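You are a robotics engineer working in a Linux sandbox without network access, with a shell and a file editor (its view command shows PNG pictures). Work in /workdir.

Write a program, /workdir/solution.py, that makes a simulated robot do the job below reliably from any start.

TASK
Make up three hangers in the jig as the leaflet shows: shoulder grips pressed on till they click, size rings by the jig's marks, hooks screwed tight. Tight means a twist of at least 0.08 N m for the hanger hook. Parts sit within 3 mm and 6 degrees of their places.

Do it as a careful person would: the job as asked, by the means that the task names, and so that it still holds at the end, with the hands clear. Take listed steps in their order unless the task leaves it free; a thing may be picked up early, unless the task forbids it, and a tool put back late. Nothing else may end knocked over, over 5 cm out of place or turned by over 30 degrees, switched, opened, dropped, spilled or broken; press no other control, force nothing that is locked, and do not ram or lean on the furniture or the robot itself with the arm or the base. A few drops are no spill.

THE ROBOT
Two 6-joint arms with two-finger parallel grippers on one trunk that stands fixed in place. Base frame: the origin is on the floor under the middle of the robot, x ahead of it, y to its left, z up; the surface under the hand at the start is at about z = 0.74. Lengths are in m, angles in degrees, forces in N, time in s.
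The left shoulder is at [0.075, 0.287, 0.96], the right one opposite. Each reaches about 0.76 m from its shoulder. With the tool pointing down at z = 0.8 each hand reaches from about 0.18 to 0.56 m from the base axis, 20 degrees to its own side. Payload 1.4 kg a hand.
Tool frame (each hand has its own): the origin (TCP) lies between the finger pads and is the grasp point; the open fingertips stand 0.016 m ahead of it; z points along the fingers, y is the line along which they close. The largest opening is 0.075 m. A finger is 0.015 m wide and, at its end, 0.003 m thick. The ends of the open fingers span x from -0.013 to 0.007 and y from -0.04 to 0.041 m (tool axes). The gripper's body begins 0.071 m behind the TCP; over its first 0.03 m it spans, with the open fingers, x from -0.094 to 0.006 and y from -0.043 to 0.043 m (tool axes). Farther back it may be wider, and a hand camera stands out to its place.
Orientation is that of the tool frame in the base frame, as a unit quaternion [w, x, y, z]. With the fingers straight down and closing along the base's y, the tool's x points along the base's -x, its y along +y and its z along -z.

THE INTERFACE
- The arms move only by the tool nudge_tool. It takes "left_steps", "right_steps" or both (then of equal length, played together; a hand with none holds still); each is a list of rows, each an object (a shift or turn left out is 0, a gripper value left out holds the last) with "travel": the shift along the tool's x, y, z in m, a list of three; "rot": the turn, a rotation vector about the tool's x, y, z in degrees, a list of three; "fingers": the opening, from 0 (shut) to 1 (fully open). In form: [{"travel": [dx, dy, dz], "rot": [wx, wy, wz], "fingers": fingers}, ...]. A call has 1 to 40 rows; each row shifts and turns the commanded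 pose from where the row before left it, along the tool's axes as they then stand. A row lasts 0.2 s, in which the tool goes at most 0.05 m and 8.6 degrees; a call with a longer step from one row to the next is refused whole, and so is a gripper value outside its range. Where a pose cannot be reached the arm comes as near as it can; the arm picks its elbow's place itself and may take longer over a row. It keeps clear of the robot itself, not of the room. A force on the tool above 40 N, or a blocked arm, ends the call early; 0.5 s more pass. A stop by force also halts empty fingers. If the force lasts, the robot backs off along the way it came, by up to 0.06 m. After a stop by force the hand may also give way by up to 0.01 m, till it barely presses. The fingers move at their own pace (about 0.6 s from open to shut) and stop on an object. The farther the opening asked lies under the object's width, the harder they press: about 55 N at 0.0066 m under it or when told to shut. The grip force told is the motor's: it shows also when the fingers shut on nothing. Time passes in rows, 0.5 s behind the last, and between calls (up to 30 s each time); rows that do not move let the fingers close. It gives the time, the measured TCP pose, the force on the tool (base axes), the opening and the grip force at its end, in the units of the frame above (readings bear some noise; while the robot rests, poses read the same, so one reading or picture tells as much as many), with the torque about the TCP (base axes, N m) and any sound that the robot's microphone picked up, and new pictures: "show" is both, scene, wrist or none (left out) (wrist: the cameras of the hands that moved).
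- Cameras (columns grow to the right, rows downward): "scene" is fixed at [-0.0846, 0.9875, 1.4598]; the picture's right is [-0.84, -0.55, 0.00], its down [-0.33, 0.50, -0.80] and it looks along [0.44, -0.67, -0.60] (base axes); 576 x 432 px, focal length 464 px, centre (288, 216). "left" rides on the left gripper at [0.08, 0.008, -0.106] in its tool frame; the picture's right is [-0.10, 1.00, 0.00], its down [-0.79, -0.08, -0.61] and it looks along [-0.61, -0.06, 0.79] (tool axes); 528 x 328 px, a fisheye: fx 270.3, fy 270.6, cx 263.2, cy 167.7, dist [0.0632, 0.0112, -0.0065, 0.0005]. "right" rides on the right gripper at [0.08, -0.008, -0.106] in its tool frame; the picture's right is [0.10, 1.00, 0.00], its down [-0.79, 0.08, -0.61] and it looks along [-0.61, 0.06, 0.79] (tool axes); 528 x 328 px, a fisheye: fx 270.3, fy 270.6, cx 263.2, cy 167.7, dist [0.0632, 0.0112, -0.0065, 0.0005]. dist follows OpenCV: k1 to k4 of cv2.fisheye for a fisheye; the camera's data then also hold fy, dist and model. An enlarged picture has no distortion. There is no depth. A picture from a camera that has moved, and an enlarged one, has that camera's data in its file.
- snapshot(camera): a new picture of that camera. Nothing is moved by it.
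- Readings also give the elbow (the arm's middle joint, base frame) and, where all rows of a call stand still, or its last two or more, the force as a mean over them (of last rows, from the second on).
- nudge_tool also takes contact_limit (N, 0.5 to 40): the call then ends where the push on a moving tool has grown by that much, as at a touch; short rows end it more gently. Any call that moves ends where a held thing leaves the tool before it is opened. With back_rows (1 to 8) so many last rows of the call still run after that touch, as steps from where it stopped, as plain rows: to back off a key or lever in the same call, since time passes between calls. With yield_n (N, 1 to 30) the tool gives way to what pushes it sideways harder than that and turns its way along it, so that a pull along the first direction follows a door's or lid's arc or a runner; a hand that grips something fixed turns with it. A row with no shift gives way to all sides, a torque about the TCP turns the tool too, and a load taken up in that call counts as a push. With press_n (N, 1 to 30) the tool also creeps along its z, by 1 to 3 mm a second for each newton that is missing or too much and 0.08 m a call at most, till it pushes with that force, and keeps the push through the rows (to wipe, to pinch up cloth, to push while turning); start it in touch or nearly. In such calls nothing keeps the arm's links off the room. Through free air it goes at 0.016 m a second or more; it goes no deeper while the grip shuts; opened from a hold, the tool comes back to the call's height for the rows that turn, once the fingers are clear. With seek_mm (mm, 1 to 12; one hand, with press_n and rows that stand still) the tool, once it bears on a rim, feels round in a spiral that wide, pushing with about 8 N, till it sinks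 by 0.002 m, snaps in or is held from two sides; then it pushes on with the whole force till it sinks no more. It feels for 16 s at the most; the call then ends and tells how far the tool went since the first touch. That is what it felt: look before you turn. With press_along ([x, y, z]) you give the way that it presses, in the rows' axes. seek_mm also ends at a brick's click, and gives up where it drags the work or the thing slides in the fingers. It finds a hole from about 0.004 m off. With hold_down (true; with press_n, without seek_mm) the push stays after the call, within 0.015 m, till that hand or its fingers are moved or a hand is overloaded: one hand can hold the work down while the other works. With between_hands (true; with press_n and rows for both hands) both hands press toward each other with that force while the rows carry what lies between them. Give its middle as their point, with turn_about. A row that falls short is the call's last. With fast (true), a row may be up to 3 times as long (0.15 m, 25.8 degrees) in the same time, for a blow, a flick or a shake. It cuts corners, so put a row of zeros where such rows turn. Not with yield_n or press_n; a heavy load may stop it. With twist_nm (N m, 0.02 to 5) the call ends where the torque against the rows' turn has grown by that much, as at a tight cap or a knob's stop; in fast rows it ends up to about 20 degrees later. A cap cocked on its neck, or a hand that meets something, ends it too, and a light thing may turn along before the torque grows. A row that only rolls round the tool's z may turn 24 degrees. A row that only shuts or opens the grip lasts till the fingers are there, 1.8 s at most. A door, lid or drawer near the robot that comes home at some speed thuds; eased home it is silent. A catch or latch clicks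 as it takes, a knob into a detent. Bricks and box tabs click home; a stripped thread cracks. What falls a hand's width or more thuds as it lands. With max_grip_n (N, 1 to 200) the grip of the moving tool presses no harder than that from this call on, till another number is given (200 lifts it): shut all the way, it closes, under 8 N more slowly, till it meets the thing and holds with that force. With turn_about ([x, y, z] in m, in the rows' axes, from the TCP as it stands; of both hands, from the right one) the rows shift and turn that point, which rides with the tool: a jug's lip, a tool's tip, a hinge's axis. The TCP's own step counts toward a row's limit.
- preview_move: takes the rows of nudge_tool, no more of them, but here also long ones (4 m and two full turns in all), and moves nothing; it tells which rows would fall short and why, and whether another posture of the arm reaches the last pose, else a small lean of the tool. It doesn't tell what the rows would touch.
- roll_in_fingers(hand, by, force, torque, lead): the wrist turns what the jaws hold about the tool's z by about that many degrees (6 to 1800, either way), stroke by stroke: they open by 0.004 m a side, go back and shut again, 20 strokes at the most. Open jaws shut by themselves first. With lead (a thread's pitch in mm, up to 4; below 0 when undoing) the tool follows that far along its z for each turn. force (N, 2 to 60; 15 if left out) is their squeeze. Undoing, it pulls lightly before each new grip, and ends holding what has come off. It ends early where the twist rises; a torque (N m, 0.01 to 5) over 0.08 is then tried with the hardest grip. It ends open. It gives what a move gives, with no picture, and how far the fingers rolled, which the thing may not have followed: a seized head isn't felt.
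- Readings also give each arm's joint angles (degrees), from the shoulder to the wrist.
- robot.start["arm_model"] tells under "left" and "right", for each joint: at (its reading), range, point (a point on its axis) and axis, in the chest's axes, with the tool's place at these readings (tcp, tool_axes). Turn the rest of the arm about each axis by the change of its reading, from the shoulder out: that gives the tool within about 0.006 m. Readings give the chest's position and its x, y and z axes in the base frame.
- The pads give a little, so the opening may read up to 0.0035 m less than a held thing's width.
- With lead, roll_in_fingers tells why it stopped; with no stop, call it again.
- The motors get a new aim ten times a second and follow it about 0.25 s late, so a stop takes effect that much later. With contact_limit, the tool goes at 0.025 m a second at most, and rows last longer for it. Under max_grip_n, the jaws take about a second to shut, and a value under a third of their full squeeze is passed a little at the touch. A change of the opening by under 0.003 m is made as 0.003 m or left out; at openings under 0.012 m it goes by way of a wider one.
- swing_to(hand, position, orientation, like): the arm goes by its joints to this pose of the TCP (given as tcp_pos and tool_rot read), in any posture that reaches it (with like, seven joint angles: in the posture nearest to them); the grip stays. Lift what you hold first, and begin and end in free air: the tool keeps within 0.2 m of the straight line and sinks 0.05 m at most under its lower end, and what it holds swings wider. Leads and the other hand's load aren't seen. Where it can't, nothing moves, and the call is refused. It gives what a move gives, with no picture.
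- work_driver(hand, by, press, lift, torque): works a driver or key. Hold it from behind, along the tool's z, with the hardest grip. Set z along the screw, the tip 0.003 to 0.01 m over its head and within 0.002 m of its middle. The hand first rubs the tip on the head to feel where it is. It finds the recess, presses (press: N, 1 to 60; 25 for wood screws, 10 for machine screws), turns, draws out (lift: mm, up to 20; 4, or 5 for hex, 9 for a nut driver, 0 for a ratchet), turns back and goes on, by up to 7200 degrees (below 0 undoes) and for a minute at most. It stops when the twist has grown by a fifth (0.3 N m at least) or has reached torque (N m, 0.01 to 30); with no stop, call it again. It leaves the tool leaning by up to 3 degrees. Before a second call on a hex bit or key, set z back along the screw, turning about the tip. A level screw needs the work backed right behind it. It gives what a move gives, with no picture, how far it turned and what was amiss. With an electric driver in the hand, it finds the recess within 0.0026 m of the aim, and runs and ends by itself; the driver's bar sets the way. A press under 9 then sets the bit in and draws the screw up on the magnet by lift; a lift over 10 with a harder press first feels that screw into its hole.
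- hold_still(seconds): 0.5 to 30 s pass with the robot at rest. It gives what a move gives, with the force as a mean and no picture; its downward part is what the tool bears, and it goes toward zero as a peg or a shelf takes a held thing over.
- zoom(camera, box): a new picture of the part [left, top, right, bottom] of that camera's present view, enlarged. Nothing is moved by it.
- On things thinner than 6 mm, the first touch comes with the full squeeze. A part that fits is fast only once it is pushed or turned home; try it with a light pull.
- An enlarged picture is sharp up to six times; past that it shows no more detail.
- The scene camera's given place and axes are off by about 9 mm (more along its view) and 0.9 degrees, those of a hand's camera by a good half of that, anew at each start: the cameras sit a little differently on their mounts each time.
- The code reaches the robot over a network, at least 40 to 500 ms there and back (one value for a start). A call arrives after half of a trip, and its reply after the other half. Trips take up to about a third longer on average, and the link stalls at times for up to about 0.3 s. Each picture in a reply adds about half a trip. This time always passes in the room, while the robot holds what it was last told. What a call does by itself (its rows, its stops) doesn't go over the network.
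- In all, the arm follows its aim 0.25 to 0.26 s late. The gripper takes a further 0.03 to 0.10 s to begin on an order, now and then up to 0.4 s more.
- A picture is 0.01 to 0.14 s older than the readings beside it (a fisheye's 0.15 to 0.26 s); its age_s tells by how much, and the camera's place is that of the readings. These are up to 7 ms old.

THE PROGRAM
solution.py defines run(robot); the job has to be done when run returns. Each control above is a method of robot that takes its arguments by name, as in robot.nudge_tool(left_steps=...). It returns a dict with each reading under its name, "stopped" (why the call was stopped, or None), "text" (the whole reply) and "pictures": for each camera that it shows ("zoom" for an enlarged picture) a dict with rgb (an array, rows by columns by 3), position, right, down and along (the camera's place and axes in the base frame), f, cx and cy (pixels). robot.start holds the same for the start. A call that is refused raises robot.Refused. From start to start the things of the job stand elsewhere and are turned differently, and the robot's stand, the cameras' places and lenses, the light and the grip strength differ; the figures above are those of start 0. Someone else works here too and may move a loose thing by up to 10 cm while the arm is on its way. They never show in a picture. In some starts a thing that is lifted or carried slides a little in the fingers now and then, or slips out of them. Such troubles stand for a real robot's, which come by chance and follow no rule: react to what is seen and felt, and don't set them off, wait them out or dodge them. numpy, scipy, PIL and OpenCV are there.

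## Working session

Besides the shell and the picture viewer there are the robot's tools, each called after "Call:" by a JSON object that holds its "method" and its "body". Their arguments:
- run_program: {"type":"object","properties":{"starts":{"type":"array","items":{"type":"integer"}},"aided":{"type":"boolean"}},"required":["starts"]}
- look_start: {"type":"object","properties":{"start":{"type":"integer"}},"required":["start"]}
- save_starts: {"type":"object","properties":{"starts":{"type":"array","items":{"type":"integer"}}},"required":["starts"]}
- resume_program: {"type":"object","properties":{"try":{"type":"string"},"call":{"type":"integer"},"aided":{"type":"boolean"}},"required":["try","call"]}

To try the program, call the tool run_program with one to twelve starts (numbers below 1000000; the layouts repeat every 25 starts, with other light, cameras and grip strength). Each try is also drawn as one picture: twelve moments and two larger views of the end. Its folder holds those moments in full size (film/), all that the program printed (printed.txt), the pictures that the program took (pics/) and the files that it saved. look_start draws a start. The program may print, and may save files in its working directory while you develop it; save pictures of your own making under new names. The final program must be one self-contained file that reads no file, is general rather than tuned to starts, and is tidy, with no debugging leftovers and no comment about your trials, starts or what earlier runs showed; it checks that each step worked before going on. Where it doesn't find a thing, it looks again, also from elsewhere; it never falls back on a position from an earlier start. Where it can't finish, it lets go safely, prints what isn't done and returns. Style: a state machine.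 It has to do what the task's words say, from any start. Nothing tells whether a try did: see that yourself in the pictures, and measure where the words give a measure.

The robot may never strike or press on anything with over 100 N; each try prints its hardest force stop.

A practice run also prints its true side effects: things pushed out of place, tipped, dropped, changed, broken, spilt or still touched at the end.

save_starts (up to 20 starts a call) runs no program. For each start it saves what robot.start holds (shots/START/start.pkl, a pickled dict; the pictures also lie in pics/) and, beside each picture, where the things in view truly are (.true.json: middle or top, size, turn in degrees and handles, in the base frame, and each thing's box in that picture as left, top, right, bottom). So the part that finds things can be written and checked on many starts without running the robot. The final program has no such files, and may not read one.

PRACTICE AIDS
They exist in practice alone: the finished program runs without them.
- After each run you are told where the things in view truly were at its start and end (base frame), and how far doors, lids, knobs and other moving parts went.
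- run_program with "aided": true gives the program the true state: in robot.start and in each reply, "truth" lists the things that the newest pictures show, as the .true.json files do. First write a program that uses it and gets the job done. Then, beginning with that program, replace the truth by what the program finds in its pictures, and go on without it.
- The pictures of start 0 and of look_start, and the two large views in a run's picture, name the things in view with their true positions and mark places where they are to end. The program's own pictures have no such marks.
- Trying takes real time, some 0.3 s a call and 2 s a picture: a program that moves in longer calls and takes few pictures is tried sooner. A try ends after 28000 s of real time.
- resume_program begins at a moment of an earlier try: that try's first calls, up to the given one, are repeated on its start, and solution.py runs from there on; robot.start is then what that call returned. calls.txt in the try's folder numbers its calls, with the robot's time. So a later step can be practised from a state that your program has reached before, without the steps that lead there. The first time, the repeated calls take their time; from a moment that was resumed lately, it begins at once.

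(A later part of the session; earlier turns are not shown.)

```bash
cd /workdir; cat src/i_handling.py
```

```text
# ---------------------------------------------------------------- taking and putting

def take(cell, arm, thing, grasp):
    """Comes down on a thing by sight, grips it and lifts it."""
    cell.park(cell.other(arm))
    arm.fingers(grasp.width + FINGER_ROOM)
    cell.travel(arm, arm.joints(backed(thing.pose @ grasp.pose, HOVER + 0.02 * (thing.kind == 'hook'))))
    for doubt, height in ((6, 14 * MM), (2, 5 * MM), (1, 0.0)):
        if not sight(cell, arm, thing, doubt, doubt, focus(thing, thing.pose @ grasp.pose)):
            raise Trouble(f'the {thing.kind} is not where it was', thing)
        arm.glide(backed(thing.pose @ grasp.pose, height))
        arm.relax()
    arm.settle(thing.pose @ grasp.pose, np.ones(6))
    if thing.fallen:
        arm.lower(np.zeros(3), arm.tool[2, 3] - 2 * MM)
    off_centre = step_between(thing.pose @ grasp.pose, arm.tool)
    arm.fingers(0)
    arm.rest()
    NOTE('gripped', arm, thing, off_centre)
    if abs(arm.gap - grasp.width + 1.3 * MM) > min(2.4 * MM, grasp.width / 3):
        raise Trouble(f'the fingers did not get the {thing.kind}', thing)
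    arm.load, arm.held_gap, thing.askew = thing, arm.gap, False
    arm.hold = inverse(grasp.pose @ from_step(off_centre * [1, 0, 1, 0, 1, 0]))
    arm.glide(raised(arm.tool, HOVER))
    arm.relax()
    sight_load(cell, arm)


def let_go(arm, room=FINGER_ROOM):
    """Opens the fingers and draws them clear."""
    arm.load = None
    arm.fingers(arm.gap + room)
    arm.glide(backed(arm.tool, HOVER), 0.25)
    arm.relax()


def hover_at(cell, arm, pose):
    """Brings the load down to a pose in the air, with looks at jig and load; tells whether the load was seen."""
    cell.park(cell.other(arm))
    for height in (17.5 * MM, 0.5 * MM):
        cell.travel(arm, arm.joints(raised(pose @ inverse(arm.hold), height)))
        register(cell, arm)
        seen = sight_load(cell, arm)
    return seen


def put_down(cell, arm, spot):
    """Sets the load on the table."""
    thing = arm.load
    hover_at(cell, arm, raised(spot.pose, 10.5 * MM))
    tool, point = spot.pose @ inverse(arm.hold), carry(arm.hold, thing.shape.middle)
    arm.line_up(tool, np.array([2, 2, 1, 0.7, 0.7, 2]), point)
    arm.lower(point, carry(tool, point)[2] - 3 * MM)
    landed, thing.pose = thing.pose, shift(z=TABLE) @ thing.stance
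    thing.slide_to(landed)
    let_go(arm)
    if not sight(cell, arm, thing, 3, 3, focus(thing, tool)):
        raise Trouble(f'the {thing.kind} did not stay where it was put', thing)


def eyes_on(cell, arm, point):
    """This arm, and the other one too if it can bring its camera to see a point from the side."""
    helper, own_ray = cell.other(arm), point - (arm.tool @ arm.camera)[:3, 3]
    if not cell.move_to_side_view(helper, point + np.array([[0, 0, 2], [0, 0, 8]]) * MM, own_ray):
        return [arm]
    register(cell, helper)
    return [arm, helper]


def height_over(thing, pose):
    """How high (mm) a thing stands over a pose; endless if it is beside it."""
    guided = np.array([0, 0, COMB_HEIGHT * (thing.kind == 'bar')])
    offset = carry(inverse(pose) @ thing.pose, guided) - guided
    return offset[2] / MM if np.linalg.norm(offset[:2]) < 3.5 * MM else np.inf


def seen_height(cell, arm, thing, spot):
    """How high (mm) the camera, from where it is, shows a part over its spot; endless if it is not seen there."""
    pose = thing.pose
    try:
        turn = rz(heading(spot.pose[:3, :3].T @ pose[:3, 0]))
        home = sight_at_spot(cell, [arm], thing, spot, turn, (0.7, 0.7, 2, 1, 1, 5))
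        NOTE('depth', thing, home)
        return height_over(thing, home)
    except Unseen:
        return np.inf
    finally:
        thing.pose = pose


def check_seat(thing, spot, home):
    """Marks a part that stands too high in its spot, as that was seen, or a grip that stands askew."""
    tilt = angle_between(thing.pose[:3, 2], home[:3, 2]) * (thing.kind == 'grip')
    if height_over(thing, home) > FITTINGS[thing.kind].rest + 3.5 or tilt > 4:
        thing.pose, thing.askew = spot.pose @ inverse(home) @ thing.pose, True
        raise Trouble(f'the {thing.kind} does not sit right in its spot')


def aim_load(cell, eyes, spot):
    """Lines the load up by sight, so that lowering brings it to the entry of its spot. Gives the spot as seen."""
    arm, fitting = eyes[0], FITTINGS[eyes[0].load.kind]
    for attempt in range(4):
        home = sight_at_spot(cell, eyes, arm.load, spot)
        goal, point = raised(home, fitting.entry * MM) @ inverse(arm.hold), arm.hold[:3, 3]
        NOTE('miss', arm, goal, point)
        if attempt and (abs(arm.landing_miss(goal, point) / fitting.tolerance) < 1.5).all():
            break
        arm.line_up(goal, np.array(fitting.tolerance), point, (fitting.hover - fitting.entry) * MM)
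    return home


def lower_in(cell, eyes, spot):
    """Lowers the load into its spot and tells whether it went in; if not, it is lifted out again."""
    arm, thing, fitting = eyes[0], eyes[0].load, FITTINGS[eyes[0].load.kind]
    home = aim_load(cell, eyes, spot)
    for depth in (fitting.depth, fitting.depth - 2):
        if thing.kind == 'bar':
            arm.lower(arm.hold[:3, 3], min(thing.pose[2, 3], home[2, 3] + (fitting.entry - 4) * MM))
            arm.glide(raised(home, depth * MM) @ inverse(arm.hold), 0.2)
            arm.relax()
        else:
            arm.lower(arm.hold[:3, 3], home[2, 3] + depth * MM)
        home = sight_at_spot(cell, eyes, thing, spot)
        NOTE('depth', thing, home)
        if height_over(thing, home) < fitting.limit:
            return True
        if height_over(thing, home) > fitting.entry + 4:
            break
    arm.glide(raised(arm.tool, home[2, 3] + (fitting.hover + 1.5) * MM - thing.pose[2, 3]), 0.25)
    arm.relax()
    return False


def set_on(cell, arm, spot):
    """Sets the load on the thing that takes it, watched from two sides, and lets go."""
    thing, fitting = arm.load, FITTINGS[arm.load.kind]
    entry = raised(spot.pose, fitting.entry * MM)
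    if not hover_at(cell, arm, raised(spot.pose, fitting.hover * MM)):
        raise Trouble(f'the {thing.kind} does not sit well in the fingers')
    eyes = eyes_on(cell, arm, entry[:3, 3] + [0, 0, COMB_HEIGHT * (thing.kind == 'bar')])
    if not any(lower_in(cell, eyes, spot) for _ in range(3)):
        raise Trouble(f'the {thing.kind} does not go on')
    offset = rz(heading(spot.pose[:3, :3].T @ thing.pose[:3, 0])) @ shift(z=fitting.rest * MM)
    let_go(arm, fitting.room * MM)
    home = sight_at_spot(cell, eyes, thing, spot, offset, (1, 1, 3, 2, 2, 2))
    NOTE('depth', thing, home)
    check_seat(thing, spot, home)


# ---------------------------------------------------------------- pressing a grip on

PRESS_FORCES, LASTING_DEFLECTION = (4, 8, 17, 21), 5.0
DOWNWARD = np.array([0, 0, -1.0])


def pressing_pose(top, azimuth, tilt):
    """The tool pose that touches a grip's top, and the fingertip point that does so."""
    tool = aimed(azimuth, tilt)
    tip = FINGER_TIP[carry(tool, FINGER_TIP)[:, 2].argmin()]
    return shift(*(top - carry(tool, tip))) @ tool, tip


def plan_pressing(cell, grip, top):
    """The arm, azimuth and tilt with which the soft joints give least, and the hand is free even if it tilts on."""
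    choices, costs = [], []
    for arm, turn, tilt in itertools.product(cell.arms, range(-60, 61, 20), range(-10, 61, 4)):
        azimuth = heading(top - arm_base(arm.hand)) + turn
        tool, tip = pressing_pose(top, azimuth, tilt)
        cost = tool_costs(arm, tool) + (tilt / 60) ** 2 + 0.3 * arm.parked
        if np.isfinite(cost):
            give = abs(arm.deflection(arm.joints(tool), DOWNWARD * PRESS_FORCES[-1], tip)).max()
            choices.append((arm, azimuth, tilt))
            costs.append((cost + (give / 12) ** 2) * cell.random.uniform(1, 1.1))
    for more, k in itertools.product((8, 0), cheapest(np.array(costs), 150)):
        arm, azimuth, tilt = choices[k]
        if all(hand_is_free(cell, arm, pressing_pose(top, azimuth, t)[0], 0.0, grip) for t in (tilt, tilt + more)):
            return arm, (azimuth, tilt)
    raise Trouble('no arm can press on the grip')


def push_till_click(arm, tip):
    """Pushes down harder and harder by aiming beyond the posture, easing off after each push."""
    for newtons in PRESS_FORCES:
        push = arm.deflection(arm.q, DOWNWARD * newtons, tip)
        eased = push * min(1, LASTING_DEFLECTION / abs(push).max())
        arm.drive([arm.q + push] * 4 + [arm.q + eased] * 2)
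        NOTE('press', arm, newtons, push, tip)
        if arm.heard:
            break


def press(cell, grip, spot):
    """Presses on a grip that stands in its notch with the shut fingertips. Gives the arm used."""
    top, standing = np.array([0, 0, GRIP_HEIGHT]), shift(z=FITTINGS['grip'].rest * MM)
    arm, way = plan_pressing(cell, grip, carry(spot.pose @ standing, top))
    cell.park(cell.other(arm))
    arm.fingers(0)
    cell.travel(arm, arm.joints(raised(pressing_pose(carry(spot.pose @ standing, top), *way)[0], 25 * MM)))
    register(cell, arm)
    home = sight_at_spot(cell, [arm], grip, spot, standing, (1, 1, 2, 2, 2, 2))
    NOTE('home', grip, home)
    check_seat(grip, spot, home)
    tool, tip = pressing_pose(carry(grip.pose, top), *way)
    arm.glide(raised(tool, 11 * MM))
    arm.line_up(tool, np.array([0.7, 1, 1, 3, 3, 3]), tip)
    arm.heard = ''
    arm.lower(tip, carry(tool, tip)[2] - 4 * MM)
    with contextlib.suppress(Trouble):
        push_till_click(arm, tip)
    if arm.synced:
        arm.relax()
    else:
        arm.sync(1.5)
    arm.glide(raised(arm.tool, HOVER))
    arm.relax()
    return arm


def press_home(cell, grip, spot):
    """Presses a grip till it clicks; one that stays silent through three presses must be seen to be home already."""
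    for _ in range(3):
        arm = press(cell, grip, spot)
        if arm.heard:
            return
    if seen_height(cell, arm, grip, spot) > 0.7:
        raise Trouble('the grip did not click home')


# ---------------------------------------------------------------- screwing a hook on

STROKE, SHORTEST_STROKE, MOST_STROKES, PINCH_FORCE = 180, 35, 20, 15


def screwing_pose(apex, ahead, turn):
    """The tool pose with this way of the fingers that pinches the top of a loop which has this heading."""
    closing, pose = unit(np.cross(ahead, rz(turn)[:3, 0])), shift(*apex)
    pose[:3, :3] = np.c_[np.cross(closing, ahead), closing, ahead]
    return pose @ shift(*-PAD)


def plan_screwing(cell, hook, apex):
    """The arm, the most upright way of its fingers, and the heading at which its strokes end."""
    choices, costs = [], []
    for arm, turn, tilt, end in itertools.product(cell.arms, range(-40, 41, 20), range(0, 66, 5), (62, 72, 82)):
        azimuth = heading(apex - arm_base(arm.hand)) + turn
        ahead, turns = aimed(azimuth, tilt)[:3, 2], azimuth + end + np.linspace(0, STROKE + SHORTEST_STROKE, 9)
        tools = np.array([screwing_pose(apex, ahead, turn) for turn in turns])
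        choices.append((arm, ahead, turns[0], tools))
        costs.append(strain(arm.model.rough_joints(tools)).max() + (tilt / 35) ** 2)
    for arm, ahead, end, tools in [choices[k] for k in cheapest(np.array(costs), 60)]:
        if all(hand_is_free(cell, arm, tool, 24 * MM, hook) for tool in tools):
            return arm, ahead, end
    raise Trouble('no arm can turn the hook')


def arc(arm, apex, ahead, first, last):
    """The postures in which the fingers go round from one heading of the loop to another."""
    turns = np.linspace(first, last, 2 + int(abs(last - first) / 10))
    return [arm.joints(screwing_pose(apex, ahead, turn)) for turn in turns]


def stroke(arm, apex, ahead, start, end):
    """Pinches the loop and turns it, the harder the more the pads slant, till it pries them apart or they slide off.

    Gives the angle through which they held it, and whether they were pried apart.
    """
    swept, force = 0.0, 0.0
    with contextlib.suppress(SlidOff):
        for first, last in itertools.pairwise(np.linspace(start, end, 2 + int((start - end) / 24))):
            wanted = PINCH_FORCE / (1 - screwing_pose(apex, ahead, (first + last) / 2)[2, 1] ** 2)
            if abs(wanted - force) > 0.2 * wanted:
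                arm.fingers(0, wanted)
                arm.rest()
                force = wanted
            arm.move(arc(arm, apex, ahead, first, last)[1:], 0.8, slack=9)
            NOTE('turned', arm, last - end, force)
            if arm.gap < 1.5 * MM:
                break
            swept = start - last
            if arm.gap > 8 * MM:
                return swept, True
    return swept, False


def screw_tight(cell, hook, spot):
    """Turns a hook that stands on its stud by half turns, till it is down and no longer follows the fingers."""
    axis = shift(*spot.pose[:3, 3])
    spot, top = spot._replace(pose=axis), np.array([0, 0, LOOP_HEIGHT + LOOP_RADIUS])
    offset = shift(z=np.clip(hook.pose[2, 3] - axis[2, 3], 0, 4 * MM)) @ rz(heading(hook.pose[:3, 0]))
    arm, ahead, end = plan_screwing(cell, hook, carry(axis @ offset, top))
    back, middle = ahead * (0.025 + LOOP_RADIUS * (1 + ahead[2])), end + STROKE / 2
    cell.park(cell.other(arm))
    arm.fingers(24 * MM)
    cell.travel(arm, arm.joints(screwing_pose(carry(axis @ offset, top) - back, ahead, middle)))
    swept, pried = 0.0, False
    for _ in range(MOST_STROKES):
        register(cell, arm)
        home = sight_at_spot(cell, [arm], hook, spot, offset @ rz(-swept), (0.7, 0.7, 1.5, 1, 1, 20),
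                             np.arange(20, min(swept + 10, 90), 20))
        NOTE('depth', hook, home)
        height, turn = height_over(hook, home), heading(hook.pose[:3, 0])
        followed = wrap(heading(offset[:3, 0]) - turn - swept / 2) + swept / 2
        if height > 8:
            raise Trouble('the hook is off its stud')
        if height < 2.2 and swept and (pried or followed < min(12, swept - 25)):
            return
        offset = shift(z=np.clip(height, 0, 4) * MM) @ rz(turn)
        apex = carry(axis @ offset, top) - [0, 0, MM]
        start = end + SHORTEST_STROKE + (turn - end - SHORTEST_STROKE) % STROKE
        arm.move(arc(arm, apex - back, ahead, middle, start))
        arm.glide(screwing_pose(apex, ahead, start))
        arm.settle(screwing_pose(apex, ahead, start), np.array([1, 1, 1.5, 2, 2, 2]), PAD, 5)
        swept, pried = stroke(arm, apex, ahead, start, end)
        arm.relax()
        arm.fingers(24 * MM)
        arm.glide(screwing_pose(apex - back, ahead, start - swept))
        arm.move(arc(arm, apex - back, ahead, start - swept, middle))
        arm.relax()
    raise Trouble('the hook does not get tight')
```

```bash
cd /workdir; cat src/j_job.py src/z_run.py
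```

```text
# ---------------------------------------------------------------- the job

State = enum.Enum('State', 'WAKE LOCATE SURVEY READ_MARKS CHOOSE PICK DELIVER FASTEN INSPECT '
                           'RECOVER GIVE_UP FINISH DONE')
# Per kind, in the leaflet's order: the height of its place over the bar's feet, its turns, and its places along a bar.
SEATS = {'bar': (0.0, (0, 180), [0.0]),
         'grip': (GRIP_SEAT, (0, 180), [NOTCH_MIDDLE, -NOTCH_MIDDLE]),
         'ring': (BAR_HEIGHT, range(0, 360, 20), [0.0]),
         'hook': (STUD_HEIGHT - THREAD_DEPTH, range(0, 360, 15), [0.0])}
JIG_LOOKOUTS = [(0.49, 0.2), (0.42, 0.25), (0.6, 0.15), (0.52, -0.1), (0.52, 0.45)]
OVERVIEWS = [(-0.05, -0.38), (-0.14, -0.12), (-0.05, 0.38), (-0.15, 0.1), (0.08, -0.3), (-0.15, -0.5), (-0.15, 0.3),
             (0.08, 0.5), (0.08, -0.52), (0.08, 0.28), (-0.15, 0.55), (0.1, 0.0)]
MOST_SETBACKS, MOST_INSPECTIONS = 12, 2


class Place:
    """Where one part of a hanger is to end, and how far that has got."""

    def __init__(self, kind, slot, along):
        self.kind, self.slot, self.along, self.thing, self.done = kind, slot, along, None, False

    def __str__(self):
        side = f'{"left" if self.along > 0 else "right"} ' if self.along else ''
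        return f'the {side}{self.kind} of the {("near", "middle", "far")[self.slot]} hanger'


class Job:
    """The state machine: each state is a method that does its work and returns the next state."""

    def __init__(self, robot):
        self.cell, self.marks, self.tied = Cell(robot), None, []
        self.places = [Place(kind, slot, along) for kind in SEATS for slot in (2, 1, 0) for along in SEATS[kind][2]]
        self.transfer, self.failed, self.last_seen = None, [], []
        self.setbacks, self.inspections = 0, 0

    def work(self, state):
        while state is not State.DONE:
            NOTE('state', self, state)
            try:
                state = getattr(self, state.name.lower())()
            except (Trouble, self.cell.robot.Refused) as trouble:
                state = self.after_trouble(state, trouble)

    def after_trouble(self, state, trouble):
        print(f'{state.name}: {trouble}')
        self.setbacks += 2 if state is State.FASTEN else 1
        self.failed += [self.transfer] * (state in (State.PICK, State.DELIVER))
        self.forget(getattr(trouble, 'lost', None))
        if state in (State.GIVE_UP, State.FINISH):
            return State.FINISH if state is State.GIVE_UP else State.DONE
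        return State.RECOVER if self.setbacks < MOST_SETBACKS else State.GIVE_UP

    def forget(self, lost):
        """Drops a thing from what is known; a hook missing from the holder puts all of the holder in doubt."""
        if lost is None:
            return
        gone = [lost]
        for holder in self.cell.of_kind('holder'):
            hooks = [part_at(self.cell, 'hook', foot) for foot in peg_feet(holder)]
            gone += [holder, *hooks] * (lost in hooks)
        self.cell.things = [thing for thing in self.cell.things if thing not in gone]
        self.last_seen = [lost.middle[:2]]
        for place in self.places:
            if place.thing is lost:
                place.thing, place.done = None, False

    @property
    def place(self):
        """The place that is being worked on."""
        return next((place for place in self.places if not place.done), None)

    def spots(self, place):
        height, turns, _ = SEATS[place.kind]
        pose = self.cell.jig.pose @ shift(SLOTS[place.slot], place.along, REST_HEIGHT + height)
        bar = next(other.thing for other in self.places if other.slot == place.slot)
        return [Spot(pose @ rz(turn), self.cell.jig if place.kind == 'bar' else bar, 0.0) for turn in turns]

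    def spot_taken(self, place):
        return min(self.spots(place), key=lambda spot: angle_between(spot.pose[:3, 0], place.thing.pose[:3, 0]))

    def colour(self, place):
        return self.marks[place.slot] if place.kind == 'ring' else KINDS[place.kind].colours[0]

    def missing(self):
        return [kind for kind in ('holder', *SEATS) if lacks(self.cell, kind)]

    def wake(self):
        """Finds each camera's place on its hand, and takes the arms out of the way."""
        for arm in self.cell.arms:
            arm.sync()
            found = arm.find_camera(arm.lens)
            arm.move([PARKED])
            arm.relax()
            if not (found or arm.find_camera(arm.look())):
                print(f'the {arm.hand} camera does not show its fingers well')
        return State.CHOOSE

    def locate(self):
        """Finds the jig, and the leaflet behind it, with each arm's camera."""
        cell = self.cell
        for arm in [arm for arm in cell.arms if arm not in self.tied]:
            points = ([cell.jig.middle[:2]] if cell.jig else []) + JIG_LOOKOUTS
            if not any(cell.move_to_vantage(arm, np.r_[point, TABLE], 0.44, 30) and look_for_jig(cell, arm)
                       for point in points):
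                raise Trouble(f'the {arm.hand} camera does not find the jig')
            look_for_leaflet(cell, arm)
            self.tied.append(arm)
        return State.CHOOSE

    def sweep(self, kinds):
        """Looks over the table from one place after another, till all things of these kinds are known."""
        cell = self.cell
        for point in self.last_seen + [cell.jig.middle[:2] + offset for offset in OVERVIEWS]:
            if not set(kinds) & set(self.missing()):
                break
            point = np.r_[point + cell.random.normal(0, 0.01 * self.setbacks, 2), TABLE]
            arm = cell.eye_on(point, 0.34, 15)
            if arm:
                register(cell, arm)
                look_for_parts(cell, arm, kinds, bool(self.last_seen))

    def views_of(self, kind, point, steep, turns):
        """While a kind is missing, brings one camera after another to see a point, and yields its arm."""
        for turn, arm in itertools.product(turns, self.cell.by_nearness(point)):
            if kind in self.missing() and self.cell.move_to_vantage(arm, point, 0.26, steep, turn):
                yield arm

    def survey(self):
        """Looks for what is missing: on the table, on the holder, and in the place that is being worked on."""
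        cell, place = self.cell, self.place
        self.sweep(['holder', 'bar', 'ring', 'grip'])
        for holder in cell.of_kind('holder'):
            for arm in self.views_of('hook', holder.middle + [0, 0, 0.04], 50, (0, 45, -45)):
                sight(cell, arm, holder, 3, 3)
                for foot in sorted(peg_feet(holder), key=lambda foot: np.linalg.norm(foot[:3, 3] - arm.tool[:3, 3])):
                    look_at_spot(cell, arm, Thing('hook', foot))
        if self.last_seen and place:
            pose = raised(self.spots(place)[0].pose, FITTINGS[place.kind].rest * MM)
            guess = Thing(place.kind, pose, self.colour(place))
            for arm in self.views_of(place.kind, guess.middle, 40, (0, 40)):
                register(cell, arm)
                look_at_spot(cell, arm, guess)
        self.sweep(['hook'])
        if self.missing():
            raise Trouble(f'not all are found: {", ".join(self.missing())}')
        return State.CHOOSE

    def read_marks(self):
        """Reads which colour the jig marks for each slot; the close looks also tie both arms to the jig."""
        cell, patches = self.cell, collections.defaultdict(list)
        for arm, look in itertools.product(cell.arms, ((0.3, 55, 25), (0.27, 20, -25), (0.25, 65, -15))):
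            if cell.move_to_vantage(arm, cell.jig.middle, *look) and register(cell, arm):
                for colour, places in mark_patches(arm.look(cell.jig.middle, 0.13), cell.screens(), cell.jig).items():
                    patches[colour] += places.tolist()
        NOTE('marks', patches)
        across = {colour: np.median(places) for colour, places in patches.items() if len(places) > 100}
        if len(across) < len(SLOTS) or np.diff(sorted(across.values())).min() < 0.04:
            raise Trouble('the marks of the jig are not clear')
        self.marks = sorted(across, key=across.get)
        return State.CHOOSE

    def choose(self):
        """Decides what comes next, by what is known and what is done."""
        cell, place = self.cell, self.place
        if len(self.tied) < len(cell.arms):
            return State.LOCATE
        if any(arm.load for arm in cell.arms):
            return State.DELIVER
        if self.missing():
            return State.SURVEY
        if self.marks is None:
            return State.READ_MARKS
        if place is None:
            return State.INSPECT
        there = place.thing or part_at(cell, place.kind, self.spots(place)[0].pose)
        place.thing = there if there and not there.askew else None
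        if place.thing:
            return State.FASTEN
        loose = [thing for thing in cell.of_kind(place.kind)
                 if thing.colour == self.colour(place) and all(other.thing is not thing for other in self.places)]
        askew = [thing for thing in loose if thing.askew]
        self.transfer = next_transfer(cell, askew or loose, self.spots(place), self.failed)
        return State.PICK

    def pick(self):
        take(self.cell, self.transfer.arm, self.transfer.thing, self.transfer.grasp)
        return State.DELIVER

    def deliver(self):
        """Brings the load to its place, or to where it waits for another grasp."""
        cell, (thing, arm, _, stop, final) = self.cell, self.transfer
        hopeless = sum(old is self.transfer for old in self.failed) >= 2
        spot = None if hopeless else spot_for_load(cell, arm, self.spots(self.place) if final else [stop])
        if spot and final:
            set_on(cell, arm, spot)
            self.place.thing = thing
            return State.FASTEN
        self.lay_down(arm, spot)
        self.failed, self.setbacks = [old for old in self.failed if old.thing is not thing], self.setbacks + 1
        return State.CHOOSE if self.setbacks < MOST_SETBACKS else State.GIVE_UP

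    def lay_down(self, arm, spot=None, searches=(waiting_spots, spots_as_held)):
        for search in searches:
            spot = spot or spot_for_load(self.cell, arm, search(self.cell, arm.load))
        if spot is None:
            raise Trouble(f'there is no spot for the {arm.load.kind}')
        (set_on if spot.anchor else put_down)(self.cell, arm, spot)

    def fasten(self):
        """Presses a grip home or screws a hook tight; bars and rings are done once they sit."""
        place, spot = self.place, self.spot_taken(self.place)
        if place.kind == 'hook':
            screw_tight(self.cell, place.thing, spot)
        else:
            if place.kind == 'grip':
                press_home(self.cell, place.thing, spot)
            place.thing.pose = spot.pose
        place.done, self.setbacks = True, 0
        return State.CHOOSE

    def inspect(self):
        """Looks the hangers over from several sides; a part that is not seen in its place is taken up again."""
        cell, unseen, middle = self.cell, self.places, self.cell.jig.middle + [0, 0, 0.06]
        for arm, look in itertools.product(cell.by_nearness(middle), ((0.3, 35, 0), (0.3, 40, 45), (0.3, 40, -45))):
            if unseen and cell.move_to_vantage(arm, middle, *look) and register(cell, arm):
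                unseen = [place for place in unseen
                          if seen_height(cell, arm, place.thing, self.spot_taken(place)) > 2.5]
        self.inspections += 1
        for place in unseen:
            print(f'INSPECT: {place} is not seen in its place')
            place.done = False
            self.forget(place.thing if place.kind in ('bar', 'ring') else None)
        return State.CHOOSE if unseen and self.inspections < MOST_INSPECTIONS else State.FINISH

    def recover(self):
        """Gets the hands out of touch, whatever they were doing."""
        for arm in self.cell.arms:
            arm.rest()
            if not arm.synced:
                arm.sync()
            if not arm.parked:
                if not arm.load:
                    arm.fingers(arm.gap + 10 * MM)
                arm.move([lifted(arm, arm.q, HOVER)], 0.3)
                arm.relax()
            if arm.load:
                sight_load(self.cell, arm)
        return State.CHOOSE

    def give_up(self):
        """Lets go safely of what the hands hold."""
        self.recover()
        for arm in self.cell.arms:
            if arm.load:
                self.lay_down(arm, searches=[spots_as_held])
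        return State.FINISH

    def finish(self):
        """Tells what is not done, and takes the hands away."""
        undone = [str(place) for place in self.places if not place.done]
        print('Not done: ' + ', '.join(undone) if undone else 'All three hangers are made up.')
        for arm in self.cell.arms:
            self.cell.park(arm)
        return State.DONE


def run(robot):
    Job(robot).work(State.WAKE)
```

```bash
cd /workdir; cat dev/xslip.py; cat src/g_cell.py
```

```text
# dev only: lets one part go during a carry, to practise recoveries
SLIP_KINDS=('hook','hook','hook','ring','grip','bar')
_call0=Arm._call
def _slipping(self,rows,**options):
    if 'slip' not in DBG:
        r=np.random.default_rng(int(abs(self.robot.start['left_tcp_pos'][0])*1e4+abs(self.robot.start['right_tcp_pos'][1])*1e7))
        DBG['slip']=[SLIP_KINDS[r.integers(len(SLIP_KINDS))],int(r.integers(3)),r.uniform(0.05,0.9)]; DBG['carried']=[]
        log('SLIP plan',DBG['slip'])
    kind,nth,part=DBG['slip']
    if self.load is not None and self.load.kind==kind and len(rows)>9 and self.load not in DBG['carried'] and self.load.middle[2]>TABLE+0.02:
        DBG['carried'].append(self.load)
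        if len(DBG['carried'])==nth+1:
            k=max(1,int(part*len(rows))); gap=self.gap
            rows=[dict(r) for r in rows[:k+1]]; rows[k]['fingers']=min(1,(gap+0.012)/FULL_GAP)
            reply=self.robot.nudge_tool(**{self.hand+'_steps':rows+[{},{},{'fingers':0.0},{},{},{},{}]})
            reply['stopped']='the held thing left the tool'
            print('SLIP',kind,'at',fmt(forward(np.delete(reply[self.hand+'_joint angles'],2),self.hand)[:3,3],3),reply.get('heard'))
            self.read(reply)
    return _call0(self,rows,**options)
Arm._call=_slipping


# ---------------------------------------------------------------- the work place, and ways through it

TRUNK = Shape([block(-200, 150, -480, 480, 780, 915), block(-20, 130, -380, 380, 915, 1010)])
WAY_MARGIN, TRUNK_MARGIN = 22 * MM, 12 * MM


def lifted(arm, q, height):
    """A posture above this one, drawn in toward the shoulder if the arm is too short for it."""
    tool = arm.model.tool(q)
    inward = unit(np.r_[(arm_base(arm.hand) - tool[:3, 3])[:2], 0])
    for back in (0, 0.03, 0.06):
        above = arm.model.rough_joints(shift(*inward * back) @ raised(tool, height))
        if np.isfinite(strain(above)):
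            return above
    return q - SHOULDER * height / 0.009


class Cell:
    """Both arms, all that is known of the things around them, and free ways among these."""

    def __init__(self, robot):
        self.robot, self.arms = robot, [Arm(robot, hand) for hand in SIDE]
        self.jig, self.things, self.random = None, [], np.random.default_rng(0)
        self.furniture, self.leaflet_scores = [], 0

    def of_kind(self, kind):
        return [thing for thing in self.things if thing.kind == kind]

    def other(self, arm):
        return self.arms[self.arms[0] is arm]

    def by_nearness(self, point):
        return sorted(self.arms, key=lambda arm: np.linalg.norm(point - arm_base(arm.hand)))

    def placed(self, ignore=()):
        return [(thing.shape, thing.pose) for thing in [self.jig, *self.things] if thing and thing not in ignore]

    def obstacles(self, ignore=()):
        return self.placed(ignore) + self.furniture

    def screens(self, ignore=()):
        """What may hide a thing from a camera."""
        return [arm.screen() for arm in self.arms] + self.obstacles(ignore)

    def rooms(self, arm, q, gap, ignore=(), alone=False, most=0.03):
        """How far the arm stays from each thing in a posture; `alone` leaves out load, table and other arm."""
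        def limb_room(points, radius, shape, pose):
            return shape.distance(carry(inverse(pose), points), most + radius) - radius

        links, hand = arm.model.links(q), hand_shape(round(gap / MM))
        upper_arm = np.linspace(links[1][:3, 3], links[2][:3, 3], 8)
        forearm = np.vstack([np.linspace(links[k][:3, 3], links[k + 1][:3, 3], 6) for k in (2, 3)])
        moving, obstacles = [(hand, links[-1])], self.obstacles((*ignore, arm.load)) + [(TRUNK, arm.model.base_error())]
        rooms = [separation(hand, forward(q, arm.hand), TRUNK, shift(TRUNK_MARGIN), most)]
        if not alone:
            moving += [(arm.load.shape, links[-1] @ arm.hold)] if arm.load else []
            obstacles += self.other(arm).body()
            rooms += [carry(pose, shape.points)[:, 2].min() - TABLE for shape, pose in moving]
        rooms += [min(limb_room(forearm, 0.04, *obstacle), *(separation(*part, *obstacle, most) for part in moving))
                  for obstacle in obstacles]
        rooms += [limb_room(forearm, 0.04, *part) for part in moving[1:]]
        return np.array(rooms + [limb_room(upper_arm, 0.035, *part) for part in moving])

    def _leg_is_free(self, arm, a, b, rooms_a, rooms_b):
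        """Whether the straight way between two postures keeps its distance from each thing, or gains it from an end.

        The less room there is, the closer together the postures are that are tried.
        """
        speeds = np.array([jacobian(q, arm.hand) @ (b - a) for q in np.linspace(a, b, 3)]).reshape(-1, 2, 3)
        length = (np.linalg.norm(speeds, axis=2) @ [1, 0.12]).max()
        stretches = [(0.0, rooms_a.min(), length, rooms_b.min())]
        for start, room_start, end, room_end in stretches:
            if end - start > max(6 * MM, 0.6 * (room_start + room_end)):
                at = (start + end) / 2
                need = np.minimum(rooms_a + 0.08 * at, rooms_b + 0.08 * (length - at)).clip(max=WAY_MARGIN + MM)
                rooms = self.rooms(arm, a + (b - a) * at / length, arm.gap)
                if (rooms < need - 2.5 * MM).any():
                    return False
                stretches += [(start, room_start, at, rooms.min()), (at, rooms.min(), end, room_end)]
        return True

    def _way(self, arm, goal, samples):
        """The shortest free way through postures that lie above and about the straight one, or None.

        Where there is little room, going sideways counts for more than going up or down.
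        """
        random = self.random
        nodes = [arm.q, goal] + [lifted(arm, q, height) for q in (arm.q, goal) for height in (0.025, 0.05, 0.1, 0.16)]
        for _ in range(samples):
            blend = arm.q + (goal - arm.q) * np.clip(random.uniform(-0.2, 1.2) + random.normal(0, 0.2, 6), 0, 1)
            nodes.append(lifted(arm, blend, random.uniform(0, 0.22)) + random.normal(0, samples / 20, 6))
        nodes = np.clip(nodes, JOINT_LOW + 2, JOINT_HIGH - 2)
        nodes[:2] = arm.q, goal
        rooms = np.array([self.rooms(arm, q, arm.gap) for q in nodes])
        at_ends = (rooms[:2].min(0) - MM).clip(max=WAY_MARGIN / 2)
        usable = np.r_[(rooms[:10] > at_ends).all(1), (rooms[10:] > WAY_MARGIN).all(1)]
        lengths = np.linalg.norm((nodes[:, None] - nodes) * [1, 1.5, 1, 0.5, 0.5, 0.4], axis=2) + 3
        places = np.array([forward(q, arm.hand)[:2, 3] for q in nodes])
        sideways = np.linalg.norm(places[:, None] - places, axis=2).clip(max=0.04) / 0.04
        tight = (1 - rooms.min(1) / WAY_MARGIN).clip(0, 1)
        lengths += 60 * sideways * (tight[:, None] + tight)
        lengths, free = np.where(np.outer(usable, usable), lengths, np.inf), set()
        for _ in range(3 * samples + 30):
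            before, route = dijkstra(lengths, indices=1, return_predecessors=True)[1], [0]
            if before[0] < 0:
                break
            while route[-1] != 1:
                route.append(before[route[-1]])
            for leg in zip(route, route[1:]):
                if leg not in free and not self._leg_is_free(arm, *nodes[[*leg]], *rooms[[*leg]]):
                    lengths[leg] = lengths[leg[::-1]] = np.inf
                    break
                free.add(leg)
            else:
                return list(nodes[route[1:]])
        return None

    def travel(self, arm, goal):
        """Takes the arm to these joint readings by a free way."""
        if not np.isfinite(goal).all():
            raise Trouble(f'the {arm.hand} arm cannot reach that far')
        if not arm.synced:
            arm.sync()
        path = next(filter(None, (self._way(arm, goal, samples) for samples in (0, 60, 250, 600))), None)
        if not path:
            raise Trouble(f'no free way for the {arm.hand} arm')
        arm.move(path, 0.6 if arm.load else 1.0)
        arm.sync()

    def park(self, arm):
        if not arm.parked:
            self.travel(arm, PARKED)

    def move_to_vantage(self, arm, point, distance, steep=25, turn=0):
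        """Takes the camera to where it sees a point about `steep` degrees off the vertical; tells whether it can."""
        self.park(self.other(arm))
        radial, poses, costs = heading(point - arm_base(arm.hand)), [], []
        for azimuth, slant, far in itertools.product(range(-60, 61, 15), range(-10, 71, 10), (0.85, 1, 1.2, 1.5, 2)):
            camera = aimed(radial + azimuth, slant - 23) @ arm.camera
            camera[:3, 3] = point - aimed(radial + azimuth, slant)[:3, 2] * distance * far
            poses.append(camera @ inverse(arm.camera))
            costs.append(((azimuth - turn) / 45) ** 2 + ((slant - steep) / 25) ** 2 + 8 * np.log(far) ** 2)
        joints = arm.model.rough_joints(np.array(poses))
        for k in cheapest(np.array(costs) + strain(joints), 40):
            if self.rooms(arm, joints[k], arm.gap).min() > 0.025:
                self.travel(arm, joints[k])
                return True
        return False

    def eye_on(self, point, *vantage):
        """The nearest arm that can take its camera to such a vantage on a point, taken there; or None."""
        return next((arm for arm in self.by_nearness(point) if self.move_to_vantage(arm, point, *vantage)), None)

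    def move_to_side_view(self, arm, points, across):
        """Takes the camera to where it sees these points at an angle to a level direction; tells whether it can."""
        middle, poses, costs = points.mean(0), [], []
        for azimuth, dip, far, aside, under in itertools.product(range(0, 360, 12), (12, 22, 32, 45),
                                                                 (0.2, 0.26, 0.33, 0.42), (-25, 0, 25), (0, 25)):
            camera = aimed(azimuth + aside, 90 - dip - 23 - under) @ arm.camera
            camera[:3, 3] = middle - aimed(azimuth, 90 - dip)[:3, 2] * far
            poses.append(camera @ inverse(arm.camera))
            slant = angle_between(aimed(azimuth, 90 - dip)[:3, 2], across)
            costs.append(far / (np.sin(slant * DEG) ** 2 + 0.01) / 0.1 + dip / 30 + abs(aside) / 80 + under / 80)
        joints, other = arm.model.rough_joints(np.array(poses)), self.other(arm)
        screens = self.placed([other.load]) + other.body()
        for k in cheapest(np.array(costs) + strain(joints), 400):
            eye = (poses[k] @ arm.camera)[:3, 3]
            hidden = any(shape.hides(carry(inverse(pose), eye), carry(inverse(pose), points), 0).any()
                         for shape, pose in screens)
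            if not hidden and self.rooms(arm, joints[k], arm.gap, most=0.06).min() > 0.05:
                self.travel(arm, joints[k])
                return True
        return False


# ---------------------------------------------------------------- looking at known things

JIG_CORNERS = np.array([0.3, -0.5]), np.array([0.8, 0.6])
WORK_CORNERS = np.array([-0.27, -0.68]), np.array([0.21, 0.68])
# The play of what a part is set on, and of a part in the fingers (along the tool's axes).
PLAY = {'jig': np.zeros((6, 6)), 'holder': spread([1.5, 1.5, 0.4, 0.3, 0.3, 1]),
        'bar': spread([0.5, 0.7, 0.3, 0.1, 1.2, 0.3], shift(z=30 * MM))}
HOLD_PLAY = {'bar': [1.5, 0.5, 1.5, 1, 3, 1], 'grip': [1.5, 0.5, 1.5, 1, 3, 1],
             'ring': [1.5, 0.5, 1.5, 1, 3, 1], 'hook': [1.5, 0.7, 1.5, 2, 3, 2]}


def focus(thing, tool):
    """Where to look at a thing that a tool pose grasps: a bar is too long to be seen whole."""
    return tool[:3, 3] if thing.kind == 'bar' else thing.middle


def find(cell, arm, thing, doubt, point=None, radius=None, view=None, starts=(), rounds=5):
    """Fits a thing, near where it is taken to be, to a close look at it."""
    view = view or arm.look(thing.middle if point is None else point, radius or KINDS[thing.kind].radius)
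    doubt = doubt + (0 if thing is arm.load else arm.model.doubt(arm.q, arm.trend, thing.pose))
    fit = search_fit(thing, [view], thing.pose, doubt, cell.screens([thing]), starts, rounds)
    NOTE('fit', arm, thing, [view], fit)
    return fit


def register(cell, arm, starts=()):
    """Corrects the arm's calibration by a look at the jig; tells whether the jig was seen."""
    fit = find(cell, arm, cell.jig, PLAY['jig'], starts=starts, rounds=12)
    if fit.good:
        arm.model.learn(arm.q, arm.trend, cell.jig.pose, fit, PLAY['jig'])
    return fit.good


def sight(cell, arm, thing, slide, turn, point=None):
    """Finds a resting thing anew, and corrects the arm's calibration by it; tells whether it was seen."""
    doubt = thing.doubt(slide, turn)
    fit = find(cell, arm, thing, doubt, point)
    if fit.good:
        seen = inverse(arm.tool) @ fit.pose
        arm.model.learn(arm.q, arm.trend, thing.pose, fit, doubt)
        thing.slide_to(arm.tool @ seen)
    return fit.good


def sight_load(cell, arm):
    """Finds how the load sits in the fingers; tells whether it could."""
    thing = arm.load
    view = arm.look(focus(thing, arm.tool), KINDS[thing.kind].radius)
    for looseness in (1, 4):
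        thing.pose = arm.tool @ arm.hold
        doubt = spread(np.multiply(HOLD_PLAY[thing.kind], looseness), inverse(arm.hold))
        fit = find(cell, arm, thing, doubt, view=view)
        if fit.good and fit.surprise < 30:
            thing.pose, arm.hold = fit.pose, inverse(arm.tool) @ fit.pose
            return True
    return False


def sight_at_spot(cell, eyes, thing, spot, offset=None, doubt=(2, 2, 2, 2, 2, 2), turns=()):
    """Finds a thing together with what it goes on, from each of these arms' cameras. Gives the spot's pose as seen.

    The thing is the first arm's load, or else expected at an offset from the spot, perhaps with one of some turns.
    Each further picture is shifted so that it shows the spot where the first one does.
    """
    anchor, views, seen = spot.anchor, [], None
    height, radius = {'bar': (0.04, 0.2), 'hook': (0.03, 0.07)}.get(thing.kind, (0.012, 0.05))
    point = carry(spot.pose, [0, 0, height])
    thing.pose = thing.pose if offset is None else spot.pose @ offset
    for eye in eyes:
        view = eye.look(point, radius)
        fit = find(cell, eye, anchor, PLAY[anchor.kind], view=view)
        if fit.good:
            if anchor.kind == 'bar' and thing.kind != 'grip' and offset is None:
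                stud = Fit(STUD, [view], fit.pose, np.array([1, 1, 0.01, 0.01, 0.01, 0.01]) * MM_DEG,
                           cell.screens([anchor]), (5, 3, 2))
                NOTE('stud', eye, view, fit, stud)
                fit = stud if stud.count >= 16 and stud.support > 0.7 else fit
            moved = fit.pose @ inverse(anchor.pose)
            seen = moved if seen is None else seen
            view.pose = shift(*(carry(seen, spot.pose[:3, 3]) - carry(moved, spot.pose[:3, 3]))) @ view.pose
            views.append(view)
    if not views:
        raise Unseen(f'the {anchor.kind} is not to be seen')
    thing.pose = thing.pose if offset is None else seen @ thing.pose
    screens = cell.screens([thing, anchor]) + [(anchor.shape, seen @ anchor.pose)]
    fit = search_fit(thing, views, thing.pose, spread(doubt), screens, [thing.pose @ rz(turn) for turn in turns])
    NOTE('fit', eyes[0], thing, views, fit)
    if not fit.good:
        raise Unseen(f'the {thing.kind} is not to be seen at its spot', None if offset is None else thing)
    thing.pose = fit.pose
    if offset is None:
        eyes[0].hold = inverse(eyes[0].tool) @ fit.pose
    return seen @ spot.pose


# ---------------------------------------------------------------- looking for things

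def look_for_jig(cell, arm):
    """Looks for the jig in the camera's whole view and ties the arm's calibration to it; tells whether it could."""
    view, screens = arm.look(), cell.screens([cell.jig])
    arm.tone = view.tone = table_tone(view, screens)
    for guess in resting_guesses(view, screens, 'jig', *JIG_CORNERS, 2):
        close = arm.look(guess.middle, 0.23)
        fit = search_fit(guess, [close], guess.pose, spread([25, 20, 20, 4, 4, 5]), screens, rounds=30)
        NOTE('fit', arm, guess, [close], fit)
        if fit.good:
            cell.jig = cell.jig or Thing('jig', shift(*fit.pose[:2, 3], TABLE) @ rz(heading(fit.pose[:3, 0])))
            return register(cell, arm, [fit.pose])
    return False


def look_for_leaflet(cell, arm):
    """Places the leaflet, which the arms have to keep clear of, by all whole views of it so far."""
    grid = itertools.product(range(110, 350, 10), range(-120, 121, 10), range(-12, 13, 3))
    poses = cell.jig.pose @ np.array([shift(x * MM, y * MM) @ rz(turn) for x, y, turn in grid])
    cell.leaflet_scores += leaflet_scores(arm.look(), [arm.screen(), *cell.placed()], poses)
    cell.furniture = [(LEAFLET, poses[cell.leaflet_scores.argmax()])]
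    NOTE('leaflet', (inverse(cell.jig.pose) @ cell.furniture[0][1])[:2, 3].round(2), cell.leaflet_scores.max())


def stands_alone(cell, thing):
    """Whether no known thing is where this one would be; a hook may lie on another thing."""
    point, room = (FERRULE_MIDDLE, 2 * MM) if thing.kind == 'hook' else (thing.shape.middle, 5 * MM)
    return all(shape.distance(carry(inverse(pose) @ thing.pose, [point]), room) >= room
               for shape, pose in cell.obstacles())


def confirmed(cell, arm, guesses, slide, turn):
    """Whichever of these guesses at one thing a close look bears out best, or None; and the support of its fit."""
    view, pairs = arm.look(guesses[0].middle, 1.2 * guesses[0].shape.radius + 0.02), []
    for thing in guesses:
        fit = find(cell, arm, thing, thing.doubt(slide, turn), view=view, rounds=1 if guesses[1:] else 4)
        pairs.append((fit, thing))
        if (fit.support > 0.85 and thing.kind != 'hook') or max(fit.share for fit, _ in pairs) < 0.1:
            break
    fit, thing = max(pairs, key=lambda pair: pair[0].score)
    thing.slide_to(fit.pose)
    return thing if fit.good and fit.support > 0.66 and fit.share > 0.25 else None, fit.support


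def guesses_in(view, screens, kind, corners, tumbled):
    """For each thing of a kind that a whole view seems to show: guesses at it in the poses that it may have."""
    if kind == 'hook':
        return hook_guesses(view, screens, *corners)
    stances, turns, groups = KINDS[kind].stances, sorted(range(-180, 180, 15), key=abs), []
    for guess in resting_guesses(view, screens, kind, *corners, 8):
        poses = [guess.pose @ rz(turn) for turn in (turns[:12] if kind == 'grip' else [0])]
        if tumbled and kind in ('grip', 'ring'):
            poses += [guess.pose @ rz(turn) @ stance for turn in turns for stance in stances[1:4]]
        groups.append([Thing(kind, pose, guess.colour) for pose in poses])
    return groups


def lacks(cell, kind, colour=None):
    """Whether fewer such things are known than the job has."""
    known = [thing for thing in cell.of_kind(kind) if colour in (None, thing.colour)]
    return len(known) < (1 if kind == 'ring' and colour else {'holder': 1, 'grip': 6}.get(kind, 3))


def look_for_parts(cell, arm, kinds, tumbled):
    """Adds what the camera's whole view shows of the things of these kinds that are still missing from the table.

    A weak match is kept only if a nearer look bears it out.
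    """
    view, corners, weak = arm.look(), [corner + cell.jig.pose[:2, 3] for corner in WORK_CORNERS], []
    for kind in kinds:
        for guesses in guesses_in(view, cell.screens(), kind, corners, tumbled) if lacks(cell, kind) else []:
            guesses = [guess for guess in guesses if lacks(cell, kind, guess.colour) and stands_alone(cell, guess)]
            if guesses:
                thing, support = confirmed(cell, arm, guesses, 5, 15 if kind == 'grip' else 8)
                if thing and stands_alone(cell, thing):
                    cell.things.append(thing)
                    weak += [thing] * int(support < 0.74)
    for thing in weak:
        eye = cell.eye_on(thing.middle, 0.3, 30, 35)
        if not (eye and sight(cell, eye, thing, 5, 5)):
            cell.things.remove(thing)


def look_at_spot(cell, arm, guess):
    """Adds a part, unless it is known, if the camera shows it where it is guessed; a hook may have any turn."""
    if lacks(cell, guess.kind, guess.colour) and not part_at(cell, guess.kind, guess.pose):
        turns, doubt = (range(0, 360, 45), 15) if guess.kind == 'hook' else ([0], 2)
        thing, _ = confirmed(cell, arm, [Thing(guess.kind, guess.pose @ rz(t), guess.colour) for t in turns], 2, doubt)
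        cell.things += [thing] if thing else []


def part_at(cell, kind, pose):
    """The part of this kind that is at the place of a pose, or None."""
    return next((part for part in cell.of_kind(kind) if np.linalg.norm(part.pose[:3, 3] - pose[:3, 3]) < 0.01), None)


def peg_feet(holder):
    return [holder.pose @ shift(peg, 0, HOLDER_HEIGHT) for peg in PEGS]
```

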